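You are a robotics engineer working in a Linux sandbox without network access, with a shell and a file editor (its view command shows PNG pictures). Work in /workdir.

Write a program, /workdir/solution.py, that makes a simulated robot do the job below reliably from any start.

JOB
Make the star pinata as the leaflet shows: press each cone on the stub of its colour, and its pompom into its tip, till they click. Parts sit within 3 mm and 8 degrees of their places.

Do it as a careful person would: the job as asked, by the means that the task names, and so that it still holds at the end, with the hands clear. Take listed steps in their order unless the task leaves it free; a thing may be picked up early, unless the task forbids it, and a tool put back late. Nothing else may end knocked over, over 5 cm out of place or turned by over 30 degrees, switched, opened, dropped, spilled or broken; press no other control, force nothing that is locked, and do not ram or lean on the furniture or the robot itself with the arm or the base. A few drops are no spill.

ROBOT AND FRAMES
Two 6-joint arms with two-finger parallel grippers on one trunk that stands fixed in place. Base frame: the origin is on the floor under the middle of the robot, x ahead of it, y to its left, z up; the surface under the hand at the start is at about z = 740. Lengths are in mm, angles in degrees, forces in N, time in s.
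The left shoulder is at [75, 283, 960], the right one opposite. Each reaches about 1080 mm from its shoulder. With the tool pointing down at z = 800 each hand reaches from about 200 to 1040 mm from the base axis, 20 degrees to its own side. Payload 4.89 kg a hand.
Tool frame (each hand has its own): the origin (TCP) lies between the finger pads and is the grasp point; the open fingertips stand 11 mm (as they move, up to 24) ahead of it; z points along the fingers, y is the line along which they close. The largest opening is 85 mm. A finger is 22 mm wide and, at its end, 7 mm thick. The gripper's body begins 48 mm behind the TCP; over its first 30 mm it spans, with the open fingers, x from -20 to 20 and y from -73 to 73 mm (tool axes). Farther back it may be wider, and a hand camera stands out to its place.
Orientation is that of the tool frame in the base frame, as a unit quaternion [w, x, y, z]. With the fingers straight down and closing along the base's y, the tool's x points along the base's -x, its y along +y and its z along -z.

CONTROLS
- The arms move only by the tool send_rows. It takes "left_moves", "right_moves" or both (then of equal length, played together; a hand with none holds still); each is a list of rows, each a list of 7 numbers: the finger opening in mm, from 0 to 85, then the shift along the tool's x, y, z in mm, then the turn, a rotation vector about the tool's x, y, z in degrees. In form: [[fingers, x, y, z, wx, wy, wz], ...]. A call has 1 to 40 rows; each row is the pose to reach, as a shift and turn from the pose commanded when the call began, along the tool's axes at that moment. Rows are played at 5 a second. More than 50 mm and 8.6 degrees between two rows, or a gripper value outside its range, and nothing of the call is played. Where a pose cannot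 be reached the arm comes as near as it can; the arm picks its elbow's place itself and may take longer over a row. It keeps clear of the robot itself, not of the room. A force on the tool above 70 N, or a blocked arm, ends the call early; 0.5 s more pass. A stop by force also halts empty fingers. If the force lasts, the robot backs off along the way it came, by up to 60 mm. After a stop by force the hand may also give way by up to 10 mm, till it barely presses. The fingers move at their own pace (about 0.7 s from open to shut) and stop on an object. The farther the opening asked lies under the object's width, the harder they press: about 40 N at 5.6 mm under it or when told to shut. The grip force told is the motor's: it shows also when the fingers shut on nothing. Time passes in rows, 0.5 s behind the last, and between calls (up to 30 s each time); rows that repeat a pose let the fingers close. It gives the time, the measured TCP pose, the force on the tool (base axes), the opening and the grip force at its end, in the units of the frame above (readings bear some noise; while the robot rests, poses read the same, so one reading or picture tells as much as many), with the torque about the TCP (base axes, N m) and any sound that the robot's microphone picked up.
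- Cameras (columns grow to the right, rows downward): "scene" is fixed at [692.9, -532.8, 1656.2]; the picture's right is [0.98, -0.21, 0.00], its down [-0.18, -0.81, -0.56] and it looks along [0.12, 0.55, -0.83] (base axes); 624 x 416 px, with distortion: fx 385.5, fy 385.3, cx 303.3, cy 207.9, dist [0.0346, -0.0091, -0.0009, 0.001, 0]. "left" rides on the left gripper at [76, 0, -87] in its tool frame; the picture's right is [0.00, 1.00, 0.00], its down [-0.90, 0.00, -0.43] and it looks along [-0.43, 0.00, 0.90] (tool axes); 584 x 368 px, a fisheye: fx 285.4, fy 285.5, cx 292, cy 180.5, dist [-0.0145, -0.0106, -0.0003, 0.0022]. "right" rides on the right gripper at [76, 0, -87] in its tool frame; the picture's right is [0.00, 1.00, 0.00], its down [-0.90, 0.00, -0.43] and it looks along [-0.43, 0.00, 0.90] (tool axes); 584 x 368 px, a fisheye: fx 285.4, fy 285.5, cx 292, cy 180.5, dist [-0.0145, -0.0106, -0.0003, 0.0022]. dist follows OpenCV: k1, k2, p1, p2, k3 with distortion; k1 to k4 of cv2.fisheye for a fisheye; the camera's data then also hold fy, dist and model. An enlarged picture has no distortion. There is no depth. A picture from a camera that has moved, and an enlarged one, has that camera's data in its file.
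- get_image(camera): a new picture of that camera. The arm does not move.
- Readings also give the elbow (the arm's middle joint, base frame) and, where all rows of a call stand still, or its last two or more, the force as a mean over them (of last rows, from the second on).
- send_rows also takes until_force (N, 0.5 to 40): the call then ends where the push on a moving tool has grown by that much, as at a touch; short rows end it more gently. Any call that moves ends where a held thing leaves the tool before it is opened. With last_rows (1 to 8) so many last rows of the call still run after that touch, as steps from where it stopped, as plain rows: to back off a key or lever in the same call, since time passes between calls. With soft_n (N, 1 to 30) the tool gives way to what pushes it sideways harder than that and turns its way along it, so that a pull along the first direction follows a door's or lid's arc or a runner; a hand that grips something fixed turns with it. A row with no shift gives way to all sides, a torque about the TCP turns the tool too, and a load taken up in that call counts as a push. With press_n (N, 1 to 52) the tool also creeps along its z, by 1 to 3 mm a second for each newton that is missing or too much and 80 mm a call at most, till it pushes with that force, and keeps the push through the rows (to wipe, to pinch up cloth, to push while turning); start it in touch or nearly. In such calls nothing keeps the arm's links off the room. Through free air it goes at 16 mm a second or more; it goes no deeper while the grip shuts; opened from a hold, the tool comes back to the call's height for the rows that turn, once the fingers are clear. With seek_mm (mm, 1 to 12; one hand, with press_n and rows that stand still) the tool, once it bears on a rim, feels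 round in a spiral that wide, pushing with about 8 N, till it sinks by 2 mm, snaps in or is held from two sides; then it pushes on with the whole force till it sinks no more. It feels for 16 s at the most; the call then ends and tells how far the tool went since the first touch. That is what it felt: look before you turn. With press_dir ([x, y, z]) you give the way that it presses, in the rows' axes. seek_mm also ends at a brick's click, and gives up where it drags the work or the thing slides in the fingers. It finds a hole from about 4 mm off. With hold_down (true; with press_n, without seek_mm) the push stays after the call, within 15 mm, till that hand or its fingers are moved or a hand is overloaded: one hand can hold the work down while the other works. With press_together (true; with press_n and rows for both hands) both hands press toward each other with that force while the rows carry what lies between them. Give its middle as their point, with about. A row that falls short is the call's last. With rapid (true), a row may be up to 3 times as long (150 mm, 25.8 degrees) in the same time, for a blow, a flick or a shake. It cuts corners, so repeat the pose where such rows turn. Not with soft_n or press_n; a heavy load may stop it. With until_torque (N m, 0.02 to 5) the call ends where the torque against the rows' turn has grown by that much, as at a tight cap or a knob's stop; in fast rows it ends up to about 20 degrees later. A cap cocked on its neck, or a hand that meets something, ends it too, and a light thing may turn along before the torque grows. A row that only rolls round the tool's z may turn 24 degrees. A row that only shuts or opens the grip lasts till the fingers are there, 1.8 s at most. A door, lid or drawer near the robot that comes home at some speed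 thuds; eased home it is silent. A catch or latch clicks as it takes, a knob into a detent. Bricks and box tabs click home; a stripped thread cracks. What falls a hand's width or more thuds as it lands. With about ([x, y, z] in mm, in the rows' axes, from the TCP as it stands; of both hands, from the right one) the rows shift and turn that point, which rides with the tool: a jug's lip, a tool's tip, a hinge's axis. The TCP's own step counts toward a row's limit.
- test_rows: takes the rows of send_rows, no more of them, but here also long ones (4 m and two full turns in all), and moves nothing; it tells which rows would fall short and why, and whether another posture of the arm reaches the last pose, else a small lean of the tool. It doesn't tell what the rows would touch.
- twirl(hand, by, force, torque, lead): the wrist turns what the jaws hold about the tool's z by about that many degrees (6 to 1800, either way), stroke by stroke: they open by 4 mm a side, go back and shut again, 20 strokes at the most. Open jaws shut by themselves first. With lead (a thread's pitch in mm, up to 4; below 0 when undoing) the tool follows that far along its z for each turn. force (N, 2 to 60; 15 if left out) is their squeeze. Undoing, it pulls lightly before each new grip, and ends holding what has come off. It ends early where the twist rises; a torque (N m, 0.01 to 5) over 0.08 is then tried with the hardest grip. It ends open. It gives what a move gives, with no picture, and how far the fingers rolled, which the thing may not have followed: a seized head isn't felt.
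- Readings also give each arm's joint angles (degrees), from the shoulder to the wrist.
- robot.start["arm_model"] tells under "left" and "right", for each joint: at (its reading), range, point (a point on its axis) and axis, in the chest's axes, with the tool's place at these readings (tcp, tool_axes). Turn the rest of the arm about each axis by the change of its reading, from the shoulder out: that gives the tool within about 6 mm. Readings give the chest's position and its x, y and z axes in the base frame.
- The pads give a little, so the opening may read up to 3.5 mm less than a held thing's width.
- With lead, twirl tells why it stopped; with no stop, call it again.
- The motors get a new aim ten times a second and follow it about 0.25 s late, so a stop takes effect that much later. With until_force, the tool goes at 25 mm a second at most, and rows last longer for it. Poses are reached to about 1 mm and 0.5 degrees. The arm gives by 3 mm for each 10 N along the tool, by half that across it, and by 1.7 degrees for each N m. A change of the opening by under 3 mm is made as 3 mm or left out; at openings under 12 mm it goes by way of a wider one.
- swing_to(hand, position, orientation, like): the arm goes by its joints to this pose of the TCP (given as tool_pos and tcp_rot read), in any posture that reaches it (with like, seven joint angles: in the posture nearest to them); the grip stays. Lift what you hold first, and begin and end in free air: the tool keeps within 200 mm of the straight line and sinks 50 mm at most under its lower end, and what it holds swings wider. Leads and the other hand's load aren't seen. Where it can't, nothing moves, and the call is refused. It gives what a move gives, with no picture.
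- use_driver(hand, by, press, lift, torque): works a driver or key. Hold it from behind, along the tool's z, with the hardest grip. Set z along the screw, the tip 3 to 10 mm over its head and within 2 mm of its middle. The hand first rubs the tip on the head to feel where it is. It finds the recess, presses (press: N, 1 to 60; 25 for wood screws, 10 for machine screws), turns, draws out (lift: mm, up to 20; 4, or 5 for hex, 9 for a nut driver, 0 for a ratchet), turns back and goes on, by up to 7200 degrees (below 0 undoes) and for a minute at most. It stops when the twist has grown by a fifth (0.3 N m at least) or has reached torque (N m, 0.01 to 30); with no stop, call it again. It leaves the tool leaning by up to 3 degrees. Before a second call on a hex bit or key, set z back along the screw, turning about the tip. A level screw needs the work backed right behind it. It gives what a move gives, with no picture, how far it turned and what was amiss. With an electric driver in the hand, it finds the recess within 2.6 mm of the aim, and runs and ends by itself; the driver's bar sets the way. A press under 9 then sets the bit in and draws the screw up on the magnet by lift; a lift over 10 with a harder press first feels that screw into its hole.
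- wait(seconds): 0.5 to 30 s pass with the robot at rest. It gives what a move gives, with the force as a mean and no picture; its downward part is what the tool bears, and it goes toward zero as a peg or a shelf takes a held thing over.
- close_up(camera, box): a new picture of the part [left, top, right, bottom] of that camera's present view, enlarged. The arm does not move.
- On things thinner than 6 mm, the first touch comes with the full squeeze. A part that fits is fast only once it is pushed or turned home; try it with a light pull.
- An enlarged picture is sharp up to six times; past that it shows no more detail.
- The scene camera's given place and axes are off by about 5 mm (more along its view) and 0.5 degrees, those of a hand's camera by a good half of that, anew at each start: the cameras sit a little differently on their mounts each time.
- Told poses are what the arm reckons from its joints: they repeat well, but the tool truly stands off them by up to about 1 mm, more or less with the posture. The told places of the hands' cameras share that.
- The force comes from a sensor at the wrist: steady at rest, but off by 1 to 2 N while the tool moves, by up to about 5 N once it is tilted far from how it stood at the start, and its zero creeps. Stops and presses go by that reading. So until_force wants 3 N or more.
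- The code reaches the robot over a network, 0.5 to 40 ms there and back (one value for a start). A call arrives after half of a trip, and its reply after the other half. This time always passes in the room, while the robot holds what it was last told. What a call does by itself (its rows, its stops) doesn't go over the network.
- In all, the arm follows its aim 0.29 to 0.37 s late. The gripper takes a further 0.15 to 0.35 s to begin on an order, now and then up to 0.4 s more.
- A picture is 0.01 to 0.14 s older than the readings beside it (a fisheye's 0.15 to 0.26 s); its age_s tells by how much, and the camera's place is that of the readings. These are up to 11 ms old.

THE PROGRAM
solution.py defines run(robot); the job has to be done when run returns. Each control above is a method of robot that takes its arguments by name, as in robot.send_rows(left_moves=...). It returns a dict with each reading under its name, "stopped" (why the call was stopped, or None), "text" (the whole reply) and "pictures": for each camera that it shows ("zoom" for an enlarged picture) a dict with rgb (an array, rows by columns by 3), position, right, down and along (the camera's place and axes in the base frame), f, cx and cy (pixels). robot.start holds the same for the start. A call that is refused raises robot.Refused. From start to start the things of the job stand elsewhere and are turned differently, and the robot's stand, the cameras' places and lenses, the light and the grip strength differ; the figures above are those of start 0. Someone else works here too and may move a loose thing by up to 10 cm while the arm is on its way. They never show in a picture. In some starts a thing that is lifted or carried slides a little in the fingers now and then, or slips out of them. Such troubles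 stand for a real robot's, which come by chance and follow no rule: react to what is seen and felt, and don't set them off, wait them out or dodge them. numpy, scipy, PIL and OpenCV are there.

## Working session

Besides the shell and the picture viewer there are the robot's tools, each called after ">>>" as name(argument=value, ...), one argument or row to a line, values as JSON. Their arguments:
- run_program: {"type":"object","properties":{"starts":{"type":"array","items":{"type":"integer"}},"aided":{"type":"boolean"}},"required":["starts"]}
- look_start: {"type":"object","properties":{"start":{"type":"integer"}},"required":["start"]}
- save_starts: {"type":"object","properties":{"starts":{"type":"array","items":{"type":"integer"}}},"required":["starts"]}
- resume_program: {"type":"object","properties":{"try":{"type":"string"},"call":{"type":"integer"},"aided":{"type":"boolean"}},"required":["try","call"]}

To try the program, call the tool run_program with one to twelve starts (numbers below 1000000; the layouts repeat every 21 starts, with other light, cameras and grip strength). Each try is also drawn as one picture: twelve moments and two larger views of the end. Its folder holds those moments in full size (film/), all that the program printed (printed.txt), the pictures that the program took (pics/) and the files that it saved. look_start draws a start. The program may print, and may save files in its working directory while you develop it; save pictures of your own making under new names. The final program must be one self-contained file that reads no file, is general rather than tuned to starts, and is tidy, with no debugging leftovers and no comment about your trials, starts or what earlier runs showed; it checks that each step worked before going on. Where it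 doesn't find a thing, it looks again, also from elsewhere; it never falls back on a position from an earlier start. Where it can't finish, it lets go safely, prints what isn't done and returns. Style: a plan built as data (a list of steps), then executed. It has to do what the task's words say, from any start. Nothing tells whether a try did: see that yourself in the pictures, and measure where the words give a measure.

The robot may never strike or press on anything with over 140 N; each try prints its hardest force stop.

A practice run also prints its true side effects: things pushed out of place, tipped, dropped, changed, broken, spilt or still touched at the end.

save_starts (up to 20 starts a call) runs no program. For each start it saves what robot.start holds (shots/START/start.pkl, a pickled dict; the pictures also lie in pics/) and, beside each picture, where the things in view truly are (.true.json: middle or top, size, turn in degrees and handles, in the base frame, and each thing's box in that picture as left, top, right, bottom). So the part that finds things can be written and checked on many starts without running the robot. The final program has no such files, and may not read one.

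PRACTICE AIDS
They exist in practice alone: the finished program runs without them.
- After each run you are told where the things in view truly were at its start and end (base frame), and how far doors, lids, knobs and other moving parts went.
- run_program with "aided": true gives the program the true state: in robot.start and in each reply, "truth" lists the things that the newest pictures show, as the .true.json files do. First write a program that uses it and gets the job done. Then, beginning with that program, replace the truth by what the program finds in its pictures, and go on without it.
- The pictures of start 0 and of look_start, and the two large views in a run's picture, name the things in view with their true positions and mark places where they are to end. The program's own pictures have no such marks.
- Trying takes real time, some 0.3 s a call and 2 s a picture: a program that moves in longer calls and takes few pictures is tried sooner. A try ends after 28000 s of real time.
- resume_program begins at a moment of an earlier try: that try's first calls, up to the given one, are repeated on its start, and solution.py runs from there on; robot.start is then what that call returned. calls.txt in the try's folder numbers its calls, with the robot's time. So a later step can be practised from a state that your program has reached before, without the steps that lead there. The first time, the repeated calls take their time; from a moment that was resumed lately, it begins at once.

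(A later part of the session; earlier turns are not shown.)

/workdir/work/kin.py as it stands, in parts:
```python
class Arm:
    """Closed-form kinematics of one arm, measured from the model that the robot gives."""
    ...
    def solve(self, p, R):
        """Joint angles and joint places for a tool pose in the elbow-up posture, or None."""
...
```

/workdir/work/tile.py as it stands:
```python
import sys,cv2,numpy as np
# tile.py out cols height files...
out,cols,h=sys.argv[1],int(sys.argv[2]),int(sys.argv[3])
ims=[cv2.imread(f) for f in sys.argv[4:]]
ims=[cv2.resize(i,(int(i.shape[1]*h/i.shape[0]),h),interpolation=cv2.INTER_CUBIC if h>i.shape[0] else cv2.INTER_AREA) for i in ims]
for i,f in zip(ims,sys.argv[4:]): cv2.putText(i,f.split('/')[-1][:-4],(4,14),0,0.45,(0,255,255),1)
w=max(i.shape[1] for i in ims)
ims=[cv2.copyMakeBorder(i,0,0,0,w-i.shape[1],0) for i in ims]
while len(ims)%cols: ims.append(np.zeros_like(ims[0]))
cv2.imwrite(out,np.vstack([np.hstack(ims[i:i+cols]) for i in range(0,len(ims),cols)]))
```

View /workdir/work/m_left_0.png

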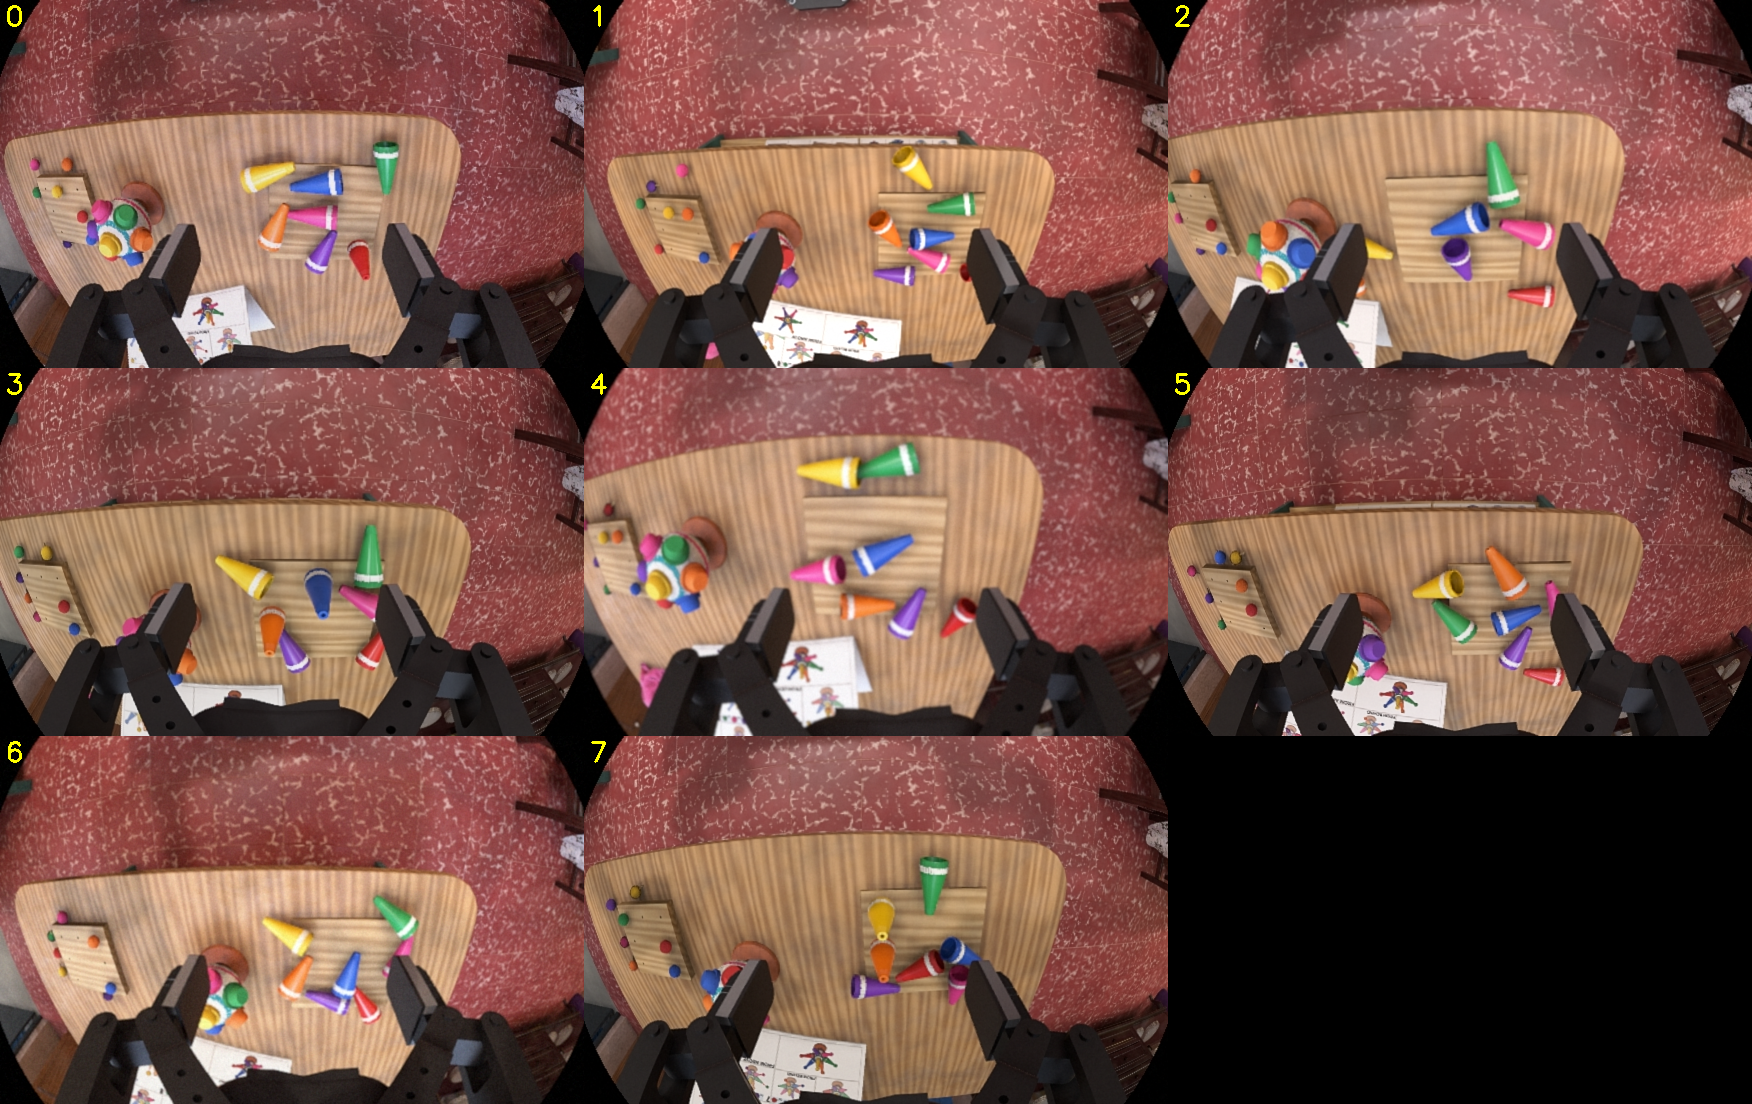

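```bash
cd /workdir; cat > work/base.py <<'E'
import math, numpy as np, cv2, pickle
from scipy.spatial.transform import Rotation as Rot
UP=np.array([0,0,1.])
def q2R(q): return Rot.from_quat([q[1],q[2],q[3],q[0]]).as_matrix()
def unit(v): v=np.asarray(v,float); return v/np.linalg.norm(v)
def frame(z,x):
    z=unit(z); x=np.asarray(x,float); x=unit(x-z*(x@z)); return np.column_stack([x,np.cross(z,x),z])
def turn(axis,deg): return Rot.from_rotvec(unit(axis)*deg,degrees=True).as_matrix()
def heading(az,el=0): a,e=np.radians([az,el]); return np.array([np.cos(a)*np.cos(e),np.sin(a)*np.cos(e),np.sin(e)])
CAM=np.array([76,0,-87.]); CAMA=np.array([[0,1,0],[-0.903,0,-0.43],[-0.43,0,0.903]])
class H:
    def __init__(s,robot,name):
        s.r=robot; s.n=name; st=robot.start; s.arm=Arm(st,name)
        s.p=np.array(st[name+'_tool_pos'],float); s.R=q2R(st[name+'_tcp_rot']); s.g=min(85.,st[name+'_finger_gap'])
    def info(s,o,tag=''):
        n=s.n; extra=[l for l in o['text'].split('\n') if not l.startswith(('left_','right_','chest','clock','left joints','right joints'))]
        print(tag,n,'t',o['clock'],'pos',o[n+'_tool_pos'],'cmd',s.p.round(1),'F',o.get(n+'_mean force',o[n+'_force']),'M',o[n+'_moment'],'gap',o[n+'_finger_gap'],o[n+'_gripper_force'],'|',o['stopped'],extra)
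    def move(s,p=None,R=None,g=None,step=40,astep=8,hold=0,**kw):
        p=s.p if p is None else np.asarray(p,float); R=s.R if R is None else R; g=s.g if g is None else g
        if s.arm.solve(p,R) is None: print('UNREACHABLE',p)
        d=s.R.T@(p-s.p); w=Rot.from_matrix(s.R.T@R).as_rotvec(degrees=True)
        n=max(1,int(np.ceil(max(np.linalg.norm(d)/step,np.linalg.norm(w)/astep))))
        rows=[[g,*(d*k/n),*(w*k/n)] for k in range(1,n+1)]; rows+=[rows[-1]]*hold
        rows=[[float(x) for x in r] for r in rows]
        o=s.r.send_rows(**{s.n+'_moves':rows},**kw)
        s.p=p; s.R=R; s.g=g
        m=np.array(o[s.n+'_tool_pos'])
        if o['stopped'] or np.linalg.norm(m-p)>12 or 'press_n' in kw:
            s.p=m; s.R=q2R(o[s.n+'_tcp_rot'])
        return o
    def zoom(s,P,half):
        cam=s.p+s.R@CAM; v=CAMA@s.R.T@(np.asarray(P,float)-cam); th=np.arctan2(np.hypot(v[0],v[1]),v[2]); r=285.4*th*(1-0.0145*th**2)
        u=292+r*v[0]/np.hypot(v[0],v[1]); w=180.5+r*v[1]/np.hypot(v[0],v[1]); k=285*half/np.linalg.norm(v)
        return s.r.close_up(camera=s.n,box=[int(max(0,u-k)),int(max(0,w-k)),int(min(584,u+k)),int(min(368,w+k))])
def look_pose(P,dirn,dist,xhint):
    a=unit(dirn); xhint=np.asarray(xhint,float); up=unit(xhint-a*(a@xhint))
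    x=0.903*up-0.43*a; z=0.43*up+0.903*a; R=frame(z,x)
    return np.asarray(P,float)-a*dist-R@CAM,R
def scene_zoom(robot,P,half):
    c=robot.start['pictures']['scene']; v=np.array([c['right'],c['down'],c['along']])@(np.asarray(P,float)-c['position'])
    u,w=c['cx']+c['f']*v[0]/v[2],c['cy']+c['f']*v[1]/v[2]; k=c['f']*half/v[2]
    return robot.close_up(camera='scene',box=[int(u-1.5*k),int(w-k),int(u+1.5*k),int(w+k)])
E
cat work/base.py work/kin.py > solution.py; cat >> solution.py <<'E'
def run(robot):
    st=robot.start
    T={t['name']:t for t in st['truth']}
    L=H(robot,'left'); Rr=H(robot,'right')
    c=np.array(T['papered pinata pot']['centre'],float)
    Rr.move([450,-400,1100])
    for d,xh in (([0.05,0,-1],[-1,0,0]),([0.5,-0.3,-0.8],[-1,0,0]),([0.1,-0.7,-0.7],[0,1,0]),([0.3,-0.4,-0.8],[0.5,1,0]),([0.4,0.3,-0.8],[-.5,-1,0])):
        p,R=look_pose(c,d,260,xh)
        o=L.move(p,R); L.info(o)
        L.zoom(c+[0,0,15],80)
    R0=frame([0,0,-1],[-1,0,0])
    o=L.move([c[0],c[1],960],R0,g=60)
    o=L.move([c[0],c[1],888],step=15); L.info(o)
    o=L.move(g=0); L.info(o,'grip')
    o=robot.wait(seconds=1); L.info(o)
    for k in range(4):
        o=L.move(L.p+[0,0,2],hold=3); L.info(o,'lift')
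        if o['left_force'][2]<-15: 
            L.move(L.p+[0,0,-2]);L.move(g=60);L.move(L.p+[0,0,100]); return
    scene_zoom(robot,c+[0,0,30],110)
    o=L.move(L.p+[-70,0,0],step=15); L.info(o)
    o=L.move(L.p,turn(UP,50)@L.R); L.info(o)
    o=L.move(L.p+[0,0,-8],step=4); L.info(o)
    o=L.move(g=60)
    o=L.move(L.p+[0,0,100])
E
```

```text
(no output)
```

>>> run_program(
  starts=[4],
  aided=true,
)

```text
start 4: the program ran to its end; ended at 37 s after 25 calls; force stops 0; side effects: none; picture: runs/005_start4/film.png
truly, at the start (base frame, mm): papered pinata pot middle [769.0, 32.0, 812.0], turned -35.0 degrees; yellow cone middle [650.0, 283.0, 756.0], turned -32.0 degrees; red cone middle [924.0, 501.0, 756.0], turned -142.0 degrees; blue cone middle [772.0, 365.0, 765.0], turned -157.0 degrees; orange cone middle [876.0, 338.0, 765.0], turned 174.0 degrees; green cone middle [642.0, 364.0, 758.0], turned -158.0 degrees; pink cone middle [811.0, 254.0, 765.0], turned 16.0 degrees; purple cone middle [889.0, 412.0, 765.0], turned -116.0 degrees; yellow pompom middle [735.0, -260.0, 768.0], turned -90.0 degrees; red pompom middle [675.0, -232.0, 750.0], turned 123.0 degrees; blue pompom middle [865.0, -195.0, 768.0], turned -90.0 degrees; orange pompom middle [735.0, -195.0, 768.0], turned -90.0 degrees; green pompom middle [892.0, -375.0, 750.0], turned 153.0 degrees; pink pompom middle [702.0, -385.0, 749.0], turned -153.0 degrees; purple pompom middle [807.0, -373.0, 750.0], turned 154.0 degrees; cone board middle [800.0, 350.0, 744.0], turned -90.0 degrees
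truly, at the end (base frame, mm): papered pinata pot middle [699.0, 32.0, 812.0], turned 15.0 degrees; yellow cone middle [650.0, 283.0, 756.0], turned -32.0 degrees; red cone middle [924.0, 501.0, 756.0], turned -142.0 degrees; blue cone middle [772.0, 365.0, 765.0], turned -157.0 degrees; orange cone middle [876.0, 338.0, 765.0], turned 174.0 degrees; green cone middle [642.0, 364.0, 758.0], turned -158.0 degrees; pink cone middle [811.0, 254.0, 765.0], turned 16.0 degrees; purple cone middle [889.0, 412.0, 765.0], turned -116.0 degrees; yellow pompom middle [735.0, -260.0, 768.0], turned -90.0 degrees; red pompom middle [675.0, -232.0, 750.0], turned 123.0 degrees; blue pompom middle [865.0, -195.0, 768.0], turned -90.0 degrees; orange pompom middle [735.0, -195.0, 768.0], turned -90.0 degrees; green pompom middle [892.0, -375.0, 750.0], turned 153.0 degrees; pink pompom middle [702.0, -385.0, 749.0], turned -153.0 degrees; purple pompom middle [807.0, -373.0, 750.0], turned 154.0 degrees; pompom board middle [800.0, -260.0, 751.0], turned -90.0 degrees
UNREACHABLE [792.74470644  32.         962.14927222]
 left t 4.4 pos [776.9, 65.1, 971.4] cmd [776.9  65.1 971.4] F [0.8, 0.3, -1.5] M [0.0, 0.18, 0.0] gap 85.2 0.2 | None ['left hand out of reach, approached as far as the arm can: row 10 (row 10: joint 3 at its end (1 is at the shoulder); short by 38.0 mm and 3.0 degrees)']
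 left t 6.0 pos [721.4, 82.7, 947.6] cmd [720.8  82.6 947. ] F [-0.4, -0.7, -0.6] M [0.06, 0.0, 0.01] gap 85.2 0.1 | None []
 left t 9.1 pos [750.9, 114.7, 938.8] cmd [750.9 114.5 938.4] F [-0.2, -1.0, 0.1] M [0.13, 0.01, 0.02] gap 85.2 0.0 | None []
 left t 10.8 pos [705.2, 69.9, 945.4] cmd [704.9  69.6 944.6] F [1.0, -1.0, -0.3] M [0.1, 0.12, 0.07] gap 85.2 0.1 | None []
 left t 16.1 pos [714.9, 11.2, 952.7] cmd [714.6  11.1 952.4] F [0.5, -0.7, -0.5] M [0.07, 0.06, 0.0] gap 85.2 0.1 | None []
 left t 20.2 pos [769.2, 31.6, 891.6] cmd [769.  32. 888.] F [-0.7, -0.8, 6.0] M [0.05, 0.09, 0.01] gap 60.7 1.8 | None []
grip left t 22.2 pos [769.3, 31.9, 898.7] cmd [769.  32. 888.] F [-2.44, 0.26, 13.24] M [-0.02, 0.2, -0.13] gap 46.8 34.8 | None []
 left t 23.8 pos [769.4, 31.9, 898.7] cmd [769.  32. 888.] F [-4.04, 2.06, 18.03] M [-0.25, 0.25, -0.14] gap 46.8 35.0 | None []
lift left t 25.2 pos [769.4, 31.9, 898.7] cmd [769.  32. 890.] F [-0.29, -0.09, 13.63] M [-0.01, 0.17, -0.06] gap 46.8 35.6 | None []
lift left t 26.6 pos [769.4, 31.9, 898.7] cmd [769.  32. 892.] F [0.44, -0.53, 10.02] M [-0.06, 0.12, -0.03] gap 46.8 35.2 | None []
lift left t 28.1 pos [769.4, 31.9, 898.7] cmd [769.  32. 894.] F [1.13, -0.95, 6.28] M [0.02, 0.04, -0.05] gap 46.8 35.1 | None []
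lift left t 29.5 pos [769.4, 31.9, 898.7] cmd [769.  32. 896.] F [1.8, -1.26, 2.67] M [-0.03, 0.02, -0.02] gap 46.8 34.9 | None []
 left t 31.2 pos [701.4, 31.9, 898.7] cmd [699.  32. 896.] F [5.5, -0.7, 2.4] M [-0.1, -0.06, 0.04] gap 46.8 35.2 | None []
 left t 33.3 pos [699.2, 32.1, 898.7] cmd [699.  32. 896.] F [0.4, -0.5, 4.1] M [0.05, 0.14, -0.2] gap 46.8 34.7 | None []
 left t 34.3 pos [699.2, 32.0, 898.7] cmd [699.  32. 888.] F [-3.2, 1.3, 19.7] M [0.17, 0.23, -0.19] gap 46.8 34.4 | None []
```

```bash
cd /workdir
cat > work/vis0.py <<'E'
import json
from scipy.optimize import least_squares
HUES={'yellow':(48,12,.56),'orange':(22,10,.64),'red':(-1,10,.55),'pink':(-28,14,.42),'purple':(270,19,.33),'blue':(224,16,.40),'green':(137,27,.33)}
NAMES=list(HUES)
class View:
    def __init__(s,pic):
        s.pic=pic; s.rgb=pic['rgb'].astype(np.float32)/255
        s.pos0=np.array(pic['position'],float); s.A0=Rot.from_matrix(np.array([pic['right'],pic['down'],pic['along']],float)).as_matrix()
        s.pos,s.A=s.pos0,s.A0
        hsv=cv2.cvtColor(cv2.GaussianBlur(s.rgb,(0,0),0.8),cv2.COLOR_RGB2HSV); s.hsv=hsv
        s.label=np.full(hsv.shape[:2],-1,np.int8)
        for i,(h,w,m) in enumerate(HUES.values()):
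            s.label[(np.abs((hsv[...,0]-h+180)%360-180)<w)&(hsv[...,1]>m)&(hsv[...,2]>.12)]=i
    def correct(s,k):
        s.pos=s.pos0+s.A0.T@k[:3]; s.A=Rot.from_rotvec(k[3:6],degrees=True).as_matrix()@s.A0
    def project(s,P):
        v=(P-s.pos)@s.A.T; p=s.pic
        return v[...,:2]/v[...,2:]*p['f']+[p['cx'],p['cy']]
def load(f):
    p=json.load(open(f[:-4]+'.json')); p['rgb']=cv2.imread(f)[:,:,::-1].copy(); return View(p)
ANG=np.linspace(0,2*np.pi,48,endpoint=False)
def rings(prof): return np.array([[r*np.cos(a),r*np.sin(a),z] for z,r in prof for a in ANG])
def axis_frame(a): return frame(a,[1,0,0] if abs(a[0])<.8 else [0,1,0])
def edges(view,pts,lab,reach,step=5):
    uv=view.project(pts); idx=cv2.convexHull(uv.astype(np.float32),returnPoints=False)[:,0]
    nxt=np.roll(idx,-1); d=uv[nxt]-uv[idx]; ln=np.linalg.norm(d,axis=1); cum=np.r_[0,np.cumsum(ln)]
    t=np.arange(0,cum[-1],step); k=np.searchsorted(cum,t,'right')-1; fr=(t-cum[k])/ln[k]
    q=uv[idx[k]]+d[k]*fr[:,None]; n=np.c_[d[k,1],-d[k,0]]/ln[k,None]
    n*=np.sign(((q-q.mean(0))*n).sum(1))[:,None]
    off=np.arange(-reach-4,reach+4.1,.5); S=(q[:,None]+n[:,None]*off[None,:,None]).astype(np.float32)
    m=cv2.remap((view.label==lab).astype(np.float32),S[...,0],S[...,1],cv2.INTER_LINEAR,borderValue=np.nan)
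    c=cv2.remap(view.rgb,S[...,0],S[...,1],cv2.INTER_LINEAR)
    ker=np.r_[np.ones(7),0,-np.ones(7)]/7
    sc=cv2.filter2D(np.nan_to_num(m,nan=.5),-1,ker[None],borderType=cv2.BORDER_REPLICATE)
    j=np.argmax((sc-.15*np.abs(off)/reach)[:,7:-7],1)+7; r=np.arange(len(j)); ok=sc[r,j]>.75
    g=np.linalg.norm(c[:,2:]-c[:,:-2],axis=2)**2; w=j[:,None]+np.arange(-5,6)
    gw=np.take_along_axis(g,w-1,1); gw=np.maximum(gw-.3*gw.max(1,keepdims=True),0)
    e=(gw*off[w]).sum(1)/(gw.sum(1)+1e-9)
    return idx[k][ok],nxt[k][ok],fr[ok],n[ok],(q+n*e[:,None])[ok]
def fit(views,model,x,reaches,cam=None,prior=None,show=None):
    for reach in reaches:
        if cam: cam(x)
        parts=model(x); obs=[(v,i,edges(v,p,lab,reach)) for v in views for i,(p,lab) in enumerate(parts)]
        def res(x):
            if cam: cam(x)
            parts=model(x); out=[]
            for v,i,(a,b,fr,n,e) in obs:
                p=parts[i][0]; out.append(((v.project(p[a]*(1-fr[:,None])+p[b]*fr[:,None])-e)*n).sum(1))
            if prior: out.append(prior(x))
            return np.concatenate(out)
        r=least_squares(res,x,loss='cauchy',f_scale=max(.6,reach/5),max_nfev=8); x=r.x
    print('n',len(r.fun),'med',np.median(np.abs(r.fun)).round(2))
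    if show:
        ims=[]
        for v in views:
            im=np.ascontiguousarray(v.pic['rgb'][:,:,::-1])
            for p,lab in model(x): cv2.polylines(im,[(cv2.convexHull(v.project(p).astype(np.float32))*16).astype(np.int32)],True,(255,255,255),1,cv2.LINE_AA,4)
            for w,i,o in obs:
                if w is v:
                    for e in o[4]: cv2.circle(im,(int(e[0]+.5),int(e[1]+.5)),1,(0,0,0),-1)
            ims.append(cv2.resize(im,(int(im.shape[1]*584/im.shape[0]),584)))
        cv2.imwrite(show,np.hstack(ims[:4]))
    return x
E
cat > work/fitpot.py <<'E'
exec(open('work/base.py').read()); exec(open('work/vis0.py').read())
import glob
np.set_printoptions(suppress=True,precision=2,linewidth=150)
ORDER=['orange','blue','red','purple','pink','green']
for files in (sorted(glob.glob('runs/005_start4/pics/*zoom.png'))[:5],['runs/004_start4/pics/%03d_zoom.png'%i for i in (9,12,14,16,20,22)]):
  V=[load(f) for f in files]
  def model(x):
    px,py,yaw,zc,el,s0,s1,rf,s2,rp,s3,rt=x[:12]; c=np.array([px,py,zc]); out=[]
    P=rings([(s0,rf),(s1,rf),(s2,rp),(s3,rt)])
    for i,n in enumerate(ORDER+['yellow']):
        a=heading(yaw-60*i,el) if i<6 else UP
        F=frame(a,UP if i<6 else [1,0,0])
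        out.append((P[:96]@F.T+c,NAMES.index(n)))
        Q=rings([(s1,rp),(s2,rp),(s3,rt)]); out.append((Q@F.T+c,NAMES.index(n)))
    return out
  def cam(x):
    for v in V: v.correct(x[12:18])
  x=np.array([769,32,85,830,30,50,58,24,70,18.5,75,16,0,0,0,0,0,0.])
  x0=x.copy()
  x=fit(V,model,x,[25,15],cam,lambda x:np.r_[(x[3:12]-x0[3:12])*10,x[12:15]*2,x[15:]*20])
  x=fit(V,model,x,[10,6,4,3,3,3],cam,lambda x:np.r_[x[12:15]*.3,x[15:]*3],'work/t.png' if 'runs/005' in files[0] else None)
  print(x)
E
python3 work/fitpot.py
```

```text
n 5095 med 2.01
n 4638 med 0.79
[769.43  31.65  85.89 829.19  25.5   59.72  52.17  24.03  59.44  24.04  77.11  14.55  -5.65   0.99  -9.42   0.14  -0.13   0.5 ]
n 3707 med 2.16
n 3269 med 0.86
[771.75  34.06  85.23 833.14  25.62  60.04  52.77  24.26  59.67  24.29  77.61  14.72   4.12   4.54 -10.77  -0.2    0.81   0.26]
```

View /workdir/work/t.png

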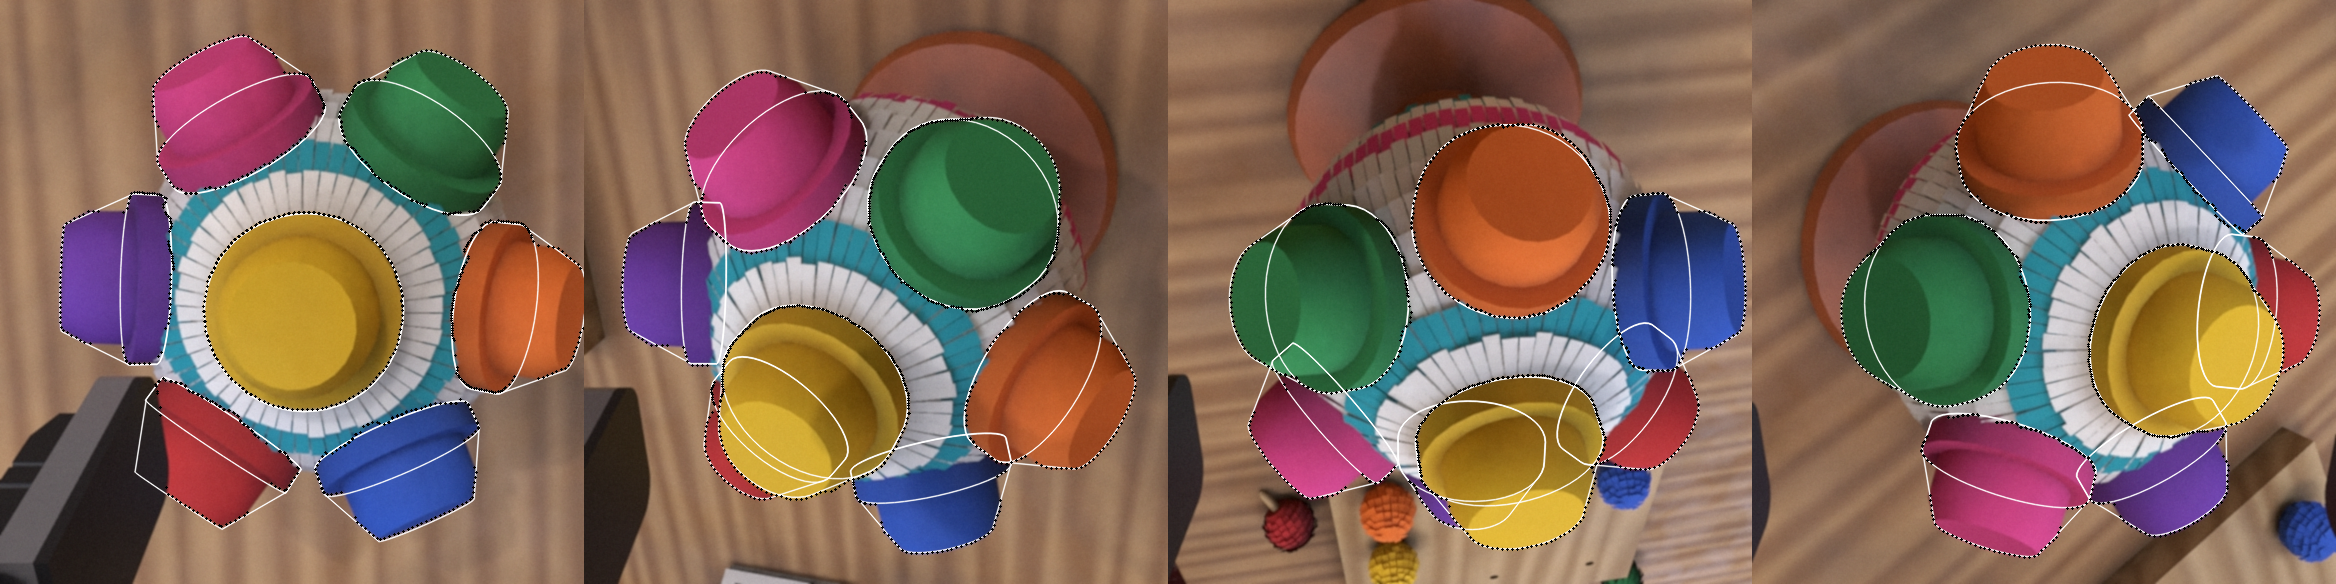

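```bash
cd /workdir; sed -i 's/x=np.array(\[769,32,85,830,30,50,58,24,70,18.5,75,16,/x=np.array([769,32,85,830,25,52,60,24,72,17.5,77,14.8,/; s/\[10,6,4,3,3,3\]/[10,6,4,3,3,2,2,2]/' work/fitpot.py; python3 work/fitpot.py
```

```text
n 3831 med 1.02
n 2969 med 0.52
[769.56  31.53  85.69 829.25  25.22  52.26  60.11  24.24  71.09  18.59  77.75  14.48  -5.51   0.92 -11.51   0.1   -0.09   0.3 ]
n 3260 med 1.36
n 3126 med 0.81
[771.86  34.03  85.19 833.17  25.57  52.78  60.03  24.3   52.72  24.28  77.69  14.73   4.1    4.7  -11.18  -0.23   0.82   0.22]
```

View /workdir/work/t.png

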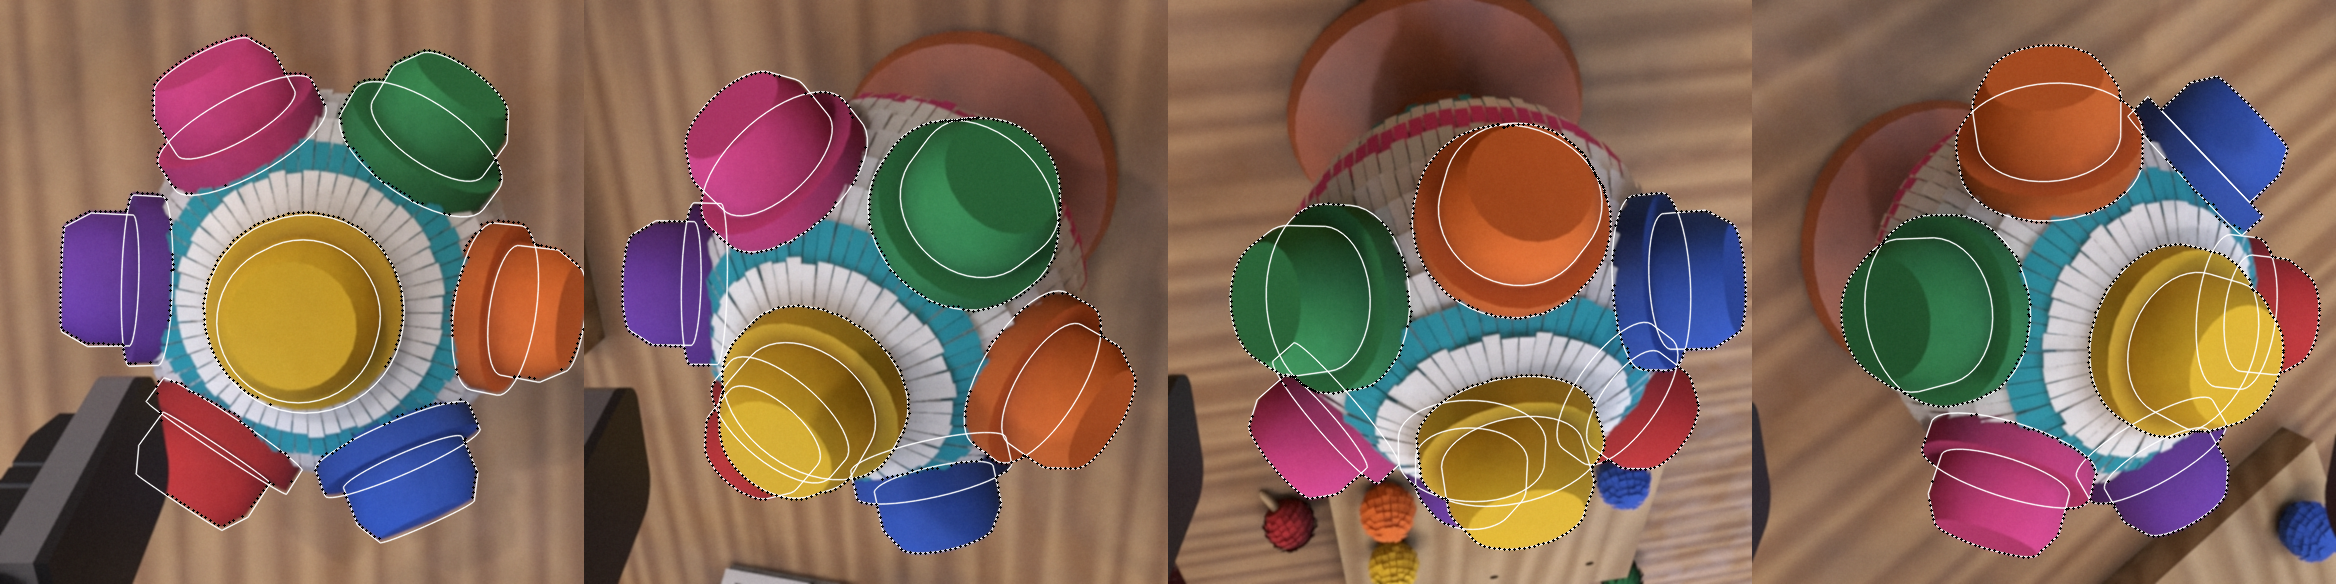

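```bash
cd /workdir; cat work/base.py work/kin.py > solution.py; cat >> solution.py <<'E'
def run(robot):
    st=robot.start
    T={t['name']:t for t in st['truth']}
    L=H(robot,'left'); Rr=H(robot,'right')
    c=np.array(T['papered pinata pot']['centre'],float)+[0,0,25]
    def view(h,P,d,dist,xh,half):
        p,R=look_pose(P,d,dist,xh); o=h.move(p,R,hold=1); h.info(o); h.zoom(P,half)
    Rr.move([450,-400,1100])
    view(L,c,[0.5,-0.3,-0.8],450,[-1,0,0],90)
    view(L,c,[0.5,-0.3,-0.8],330,[-1,0,0],90)
    view(L,c,[0.5,-0.3,-0.8],215,[-1,0,0],90)
    view(L,c,[0.1,-0.7,-0.7],380,[0,1,0],90)
    view(L,c,[0.3,-0.4,-0.8],250,[0.5,1,0.],90)
    view(L,c,[0.8,-0.4,-0.5],300,[0,1,0.],90)
    view(L,c,[0.5,0.3,-0.8],280,[-1,-1,0.],90)
    k=np.array(T['blue cone']['centre'],float)
    view(L,k,[0.3,0,-1],300,[-1,0,0],62)
    view(L,k,[0.1,0,-1],190,[-1,0,0],58)
    view(L,k,[0.8,0.1,-0.7],220,[-1,0,0],58)
    view(L,k,[0.2,-0.7,-0.7],220,[-0.3,1,0],58)
    view(L,k,[0.2,0.7,-0.7],220,[-0.3,-1,0],58)
    L.move([500,400,1100])
    k=np.array(T['pink pompom']['centre'],float)
    view(Rr,k,[0.3,0,-1],260,[-1,0,0],30)
    view(Rr,k,[0.1,0,-1],170,[-1,0,0],28)
    view(Rr,k,[0.8,0.1,-0.7],170,[-1,0,0],28)
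    view(Rr,k,[0.2,-0.7,-0.7],170,[-0.3,1,0],28)
    view(Rr,k,[0.2,0.7,-0.7],170,[-0.3,-1,0],28)
    p,R=Rr.p,Rr.R
    Rr.move([600,-250,950],frame([0,0,-1],[-1,0,0]))
    scene_zoom(robot,[580,-250,1030],130)
    Rr.move([600,-250,950],frame([0,0,-1],[0,-1,0]),g=40)
    scene_zoom(robot,[580,-250,1030],130)
E
```

```text
(no output)
```

>>> run_program(
  starts=[4],
  aided=true,
)

```text
start 4: the program ran to its end; ended at 54 s after 40 calls; force stops 0; side effects: none; picture: runs/006_start4/film.png
truly, at the start (base frame, mm): papered pinata pot middle [769.0, 32.0, 812.0], turned -35.0 degrees; yellow cone middle [650.0, 283.0, 756.0], turned -32.0 degrees; red cone middle [924.0, 501.0, 756.0], turned -142.0 degrees; blue cone middle [772.0, 365.0, 765.0], turned -157.0 degrees; orange cone middle [876.0, 338.0, 765.0], turned 174.0 degrees; green cone middle [642.0, 364.0, 758.0], turned -158.0 degrees; pink cone middle [811.0, 254.0, 765.0], turned 16.0 degrees; purple cone middle [889.0, 412.0, 765.0], turned -116.0 degrees; yellow pompom middle [735.0, -260.0, 768.0], turned -90.0 degrees; red pompom middle [675.0, -232.0, 750.0], turned 123.0 degrees; blue pompom middle [865.0, -195.0, 768.0], turned -90.0 degrees; orange pompom middle [735.0, -195.0, 768.0], turned -90.0 degrees; green pompom middle [892.0, -375.0, 750.0], turned 153.0 degrees; pink pompom middle [702.0, -385.0, 749.0], turned -153.0 degrees; purple pompom middle [807.0, -373.0, 750.0], turned 154.0 degrees; cone board middle [800.0, 350.0, 744.0], turned -90.0 degrees
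truly, at the end (base frame, mm): papered pinata pot middle [769.0, 32.0, 812.0], turned -35.0 degrees; yellow cone middle [650.0, 283.0, 756.0], turned -32.0 degrees; red cone middle [924.0, 501.0, 756.0], turned -142.0 degrees; blue cone middle [772.0, 365.0, 765.0], turned -157.0 degrees; orange cone middle [876.0, 338.0, 765.0], turned 174.0 degrees; green cone middle [642.0, 364.0, 758.0], turned -158.0 degrees; pink cone middle [811.0, 254.0, 765.0], turned 16.0 degrees; purple cone middle [889.0, 412.0, 765.0], turned -116.0 degrees; yellow pompom middle [735.0, -260.0, 768.0], turned -90.0 degrees; red pompom middle [675.0, -232.0, 750.0], turned 123.0 degrees; blue pompom middle [865.0, -195.0, 768.0], turned -90.0 degrees; orange pompom middle [735.0, -195.0, 768.0], turned -90.0 degrees; green pompom middle [892.0, -375.0, 750.0], turned 153.0 degrees; pink pompom middle [702.0, -385.0, 749.0], turned -153.0 degrees; purple pompom middle [807.0, -373.0, 750.0], turned 154.0 degrees; pompom board middle [800.0, -260.0, 751.0], turned -90.0 degrees
 left t 3.7 pos [624.7, 139.9, 1125.4] cmd [ 624.8  140.2 1125.5] F [-0.3, -0.4, 0.0] M [0.05, 0.01, -0.01] gap 85.2 0.2 | None []
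 left t 5.2 pos [684.9, 103.6, 1028.4] cmd [ 685.4  103.8 1028.6] F [0.0, 0.0, 0.1] M [0.02, 0.05, -0.02] gap 85.2 0.1 | None []
 left t 6.7 pos [742.8, 68.7, 935.7] cmd [743.5  69.  935.6] F [-0.1, -0.5, 0.1] M [0.07, 0.04, -0.01] gap 85.2 0.1 | None []
 left t 9.9 pos [738.4, 199.2, 1047.8] cmd [ 738.9  198.9 1047.8] F [0.4, -0.7, -0.5] M [0.07, 0.07, -0.03] gap 85.2 0.1 | None []
 left t 11.8 pos [707.8, 65.3, 961.8] cmd [708.1  65.3 961.1] F [1.0, -0.4, -0.2] M [0.02, 0.14, 0.02] gap 85.2 0.1 | None []
 left t 13.7 pos [611.0, 77.0, 935.9] cmd [611.3  77.  935.6] F [2.1, -2.0, -1.0] M [0.13, 0.06, 0.25] gap 85.2 0.2 | None []
 left t 18.2 pos [699.6, 0.8, 990.8] cmd [699.7   1.2 991. ] F [0.0, -0.7, -0.2] M [0.08, 0.02, 0.0] gap 85.2 0.0 | None []
 left t 21.1 pos [747.1, 365.2, 954.5] cmd [747.7 365.  954.8] F [0.8, -0.7, -1.4] M [0.12, 0.14, -0.04] gap 85.2 0.2 | None []
 left t 22.5 pos [794.4, 364.7, 846.2] cmd [795.2 365.  846.5] F [0.3, 0.1, -1.8] M [-0.01, 0.13, 0.01] gap 85.2 0.0 | None []
 left t 24.6 pos [710.6, 351.5, 859.5] cmd [711.2 351.5 859.5] F [1.1, -1.1, -1.0] M [0.14, 0.07, 0.07] gap 85.2 0.0 | None []
 left t 27.5 pos [756.7, 420.1, 863.0] cmd [757.  419.8 862.9] F [-0.1, -0.7, -0.4] M [0.07, 0.02, 0.0] gap 85.2 0.0 | None []
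 left t 32.2 pos [756.3, 310.1, 862.8] cmd [757.  310.2 862.9] F [1.7, -0.5, -1.4] M [0.14, 0.2, 0.08] gap 85.2 0.1 | None []
 right t 37.3 pos [688.9, -384.8, 900.2] cmd [ 689.1 -385.   900.5] F [-0.2, -0.6, -0.4] M [0.1, -0.01, -0.01] gap 85.2 0.1 | None []
 right t 38.8 pos [726.6, -385.5, 810.5] cmd [ 727.2 -385.   810.6] F [0.1, -0.5, -0.6] M [0.09, 0.05, -0.01] gap 85.2 0.2 | None []
 right t 40.8 pos [678.7, -393.5, 810.8] cmd [ 678.6 -393.8  810.7] F [0.0, 0.7, 1.0] M [-0.1, 0.09, -0.07] gap 85.2 0.0 | None []
 right t 43.7 pos [697.1, -365.0, 812.3] cmd [ 696.9 -364.9  812.2] F [-1.9, -0.6, -0.3] M [0.09, -0.25, 0.08] gap 85.2 0.1 | None []
 right t 48.4 pos [697.3, -405.2, 812.1] cmd [ 696.9 -405.1  812.2] F [1.0, 1.2, 0.6] M [-0.2, 0.17, 0.01] gap 85.2 0.1 | None []
```

```bash
cd /workdir; F=($(ls runs/006_start4/pics/*zoom.png)); echo ${#F[@]}; python3 work/tile.py work/t2.png 4 440 ${F[@]:8:4} ${F[@]:13:4} ${F[@]:17:2}
cat > work/fitpot.py <<'E'
exec(open('work/base.py').read()); exec(open('work/vis0.py').read())
import glob
np.set_printoptions(suppress=True,precision=2,linewidth=150)
ORDER=['orange','blue','red','purple','pink','green']
files=sorted(glob.glob('runs/006_start4/pics/*zoom.png'))
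V=[load(f) for f in files[:7]+sorted(glob.glob('runs/005_start4/pics/*zoom.png'))[:5]]
def model(x):
    px,py,yaw,zc,el,s0,s1,rf,s2,rp,s3,rt=x[:12]; c=np.array([px,py,zc]); out=[]
    P=rings([(s0,rf),(s1,rf)]); Q=rings([(s1,rp),(s2,rp),(s3,rt)])
    for i,n in enumerate(ORDER+['yellow']):
        a=heading(yaw-60*i,el) if i<6 else UP
        F=frame(a,UP if i<6 else [1,0,0])
        out.append((P@F.T+c,NAMES.index(n))); out.append((Q@F.T+c,NAMES.index(n)))
    return out
def cam(x):
    for v in V: v.correct(x[12:18])
x=np.array([769,32,85,830,25,50.5,58,23.4,69,18,75,14,0,0,0,0,0,0.])
x0=x.copy()
x=fit(V,model,x,[25,15,8],cam,lambda x:np.r_[(x[3:12]-x0[3:12])*100,x[12:15]*2,x[15:]*20])
x=fit(V,model,x,[4,3,3,2,2,2],cam,lambda x:np.r_[x[12:15]*.3,x[15:]*3])
print(x); np.save('work/potx.npy',x)
for v in V:
    y=fit([v],lambda y:model(np.r_[y[:4],x[4:]]),x[:4].copy(),[3,2,2]); print(y-x[:4])
E
python3 work/fitpot.py
```

```text
19
n 8992 med 1.08
n 9389 med 0.76
[769.28  31.54  85.23 829.09  25.51  50.88  58.25  23.46  50.85  23.44  75.27  14.2   -4.46   0.9   -3.52   0.19   0.08  -0.12]
n 819 med 0.39
[ 0.18 -0.09  0.07 -0.51]
n 773 med 0.39
[ 0.11 -0.12  0.02  0.36]
n 704 med 0.42
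[-0.03  0.03  0.02  0.34]
n 783 med 0.45
[-0.03 -0.39  0.02 -0.1 ]
n 773 med 0.38
[-0.21  0.34  0.07 -0.3 ]
n 659 med 0.34
[ 0.59 -0.02  0.05 -0.24]
n 738 med 0.32
[-0.2  -0.26 -0.08 -0.36]
n 968 med 0.35
[-0.63  0.78  0.07  0.07]
n 836 med 0.5
[0.07 0.55 0.05 0.31]
n 809 med 0.48
[ 0.11  0.25 -0.04  0.07]
n 882 med 0.5
[-0.33 -0.05 -0.03  0.37]
n 915 med 0.38
[ 0.07 -0.03  0.05 -0.02]
```

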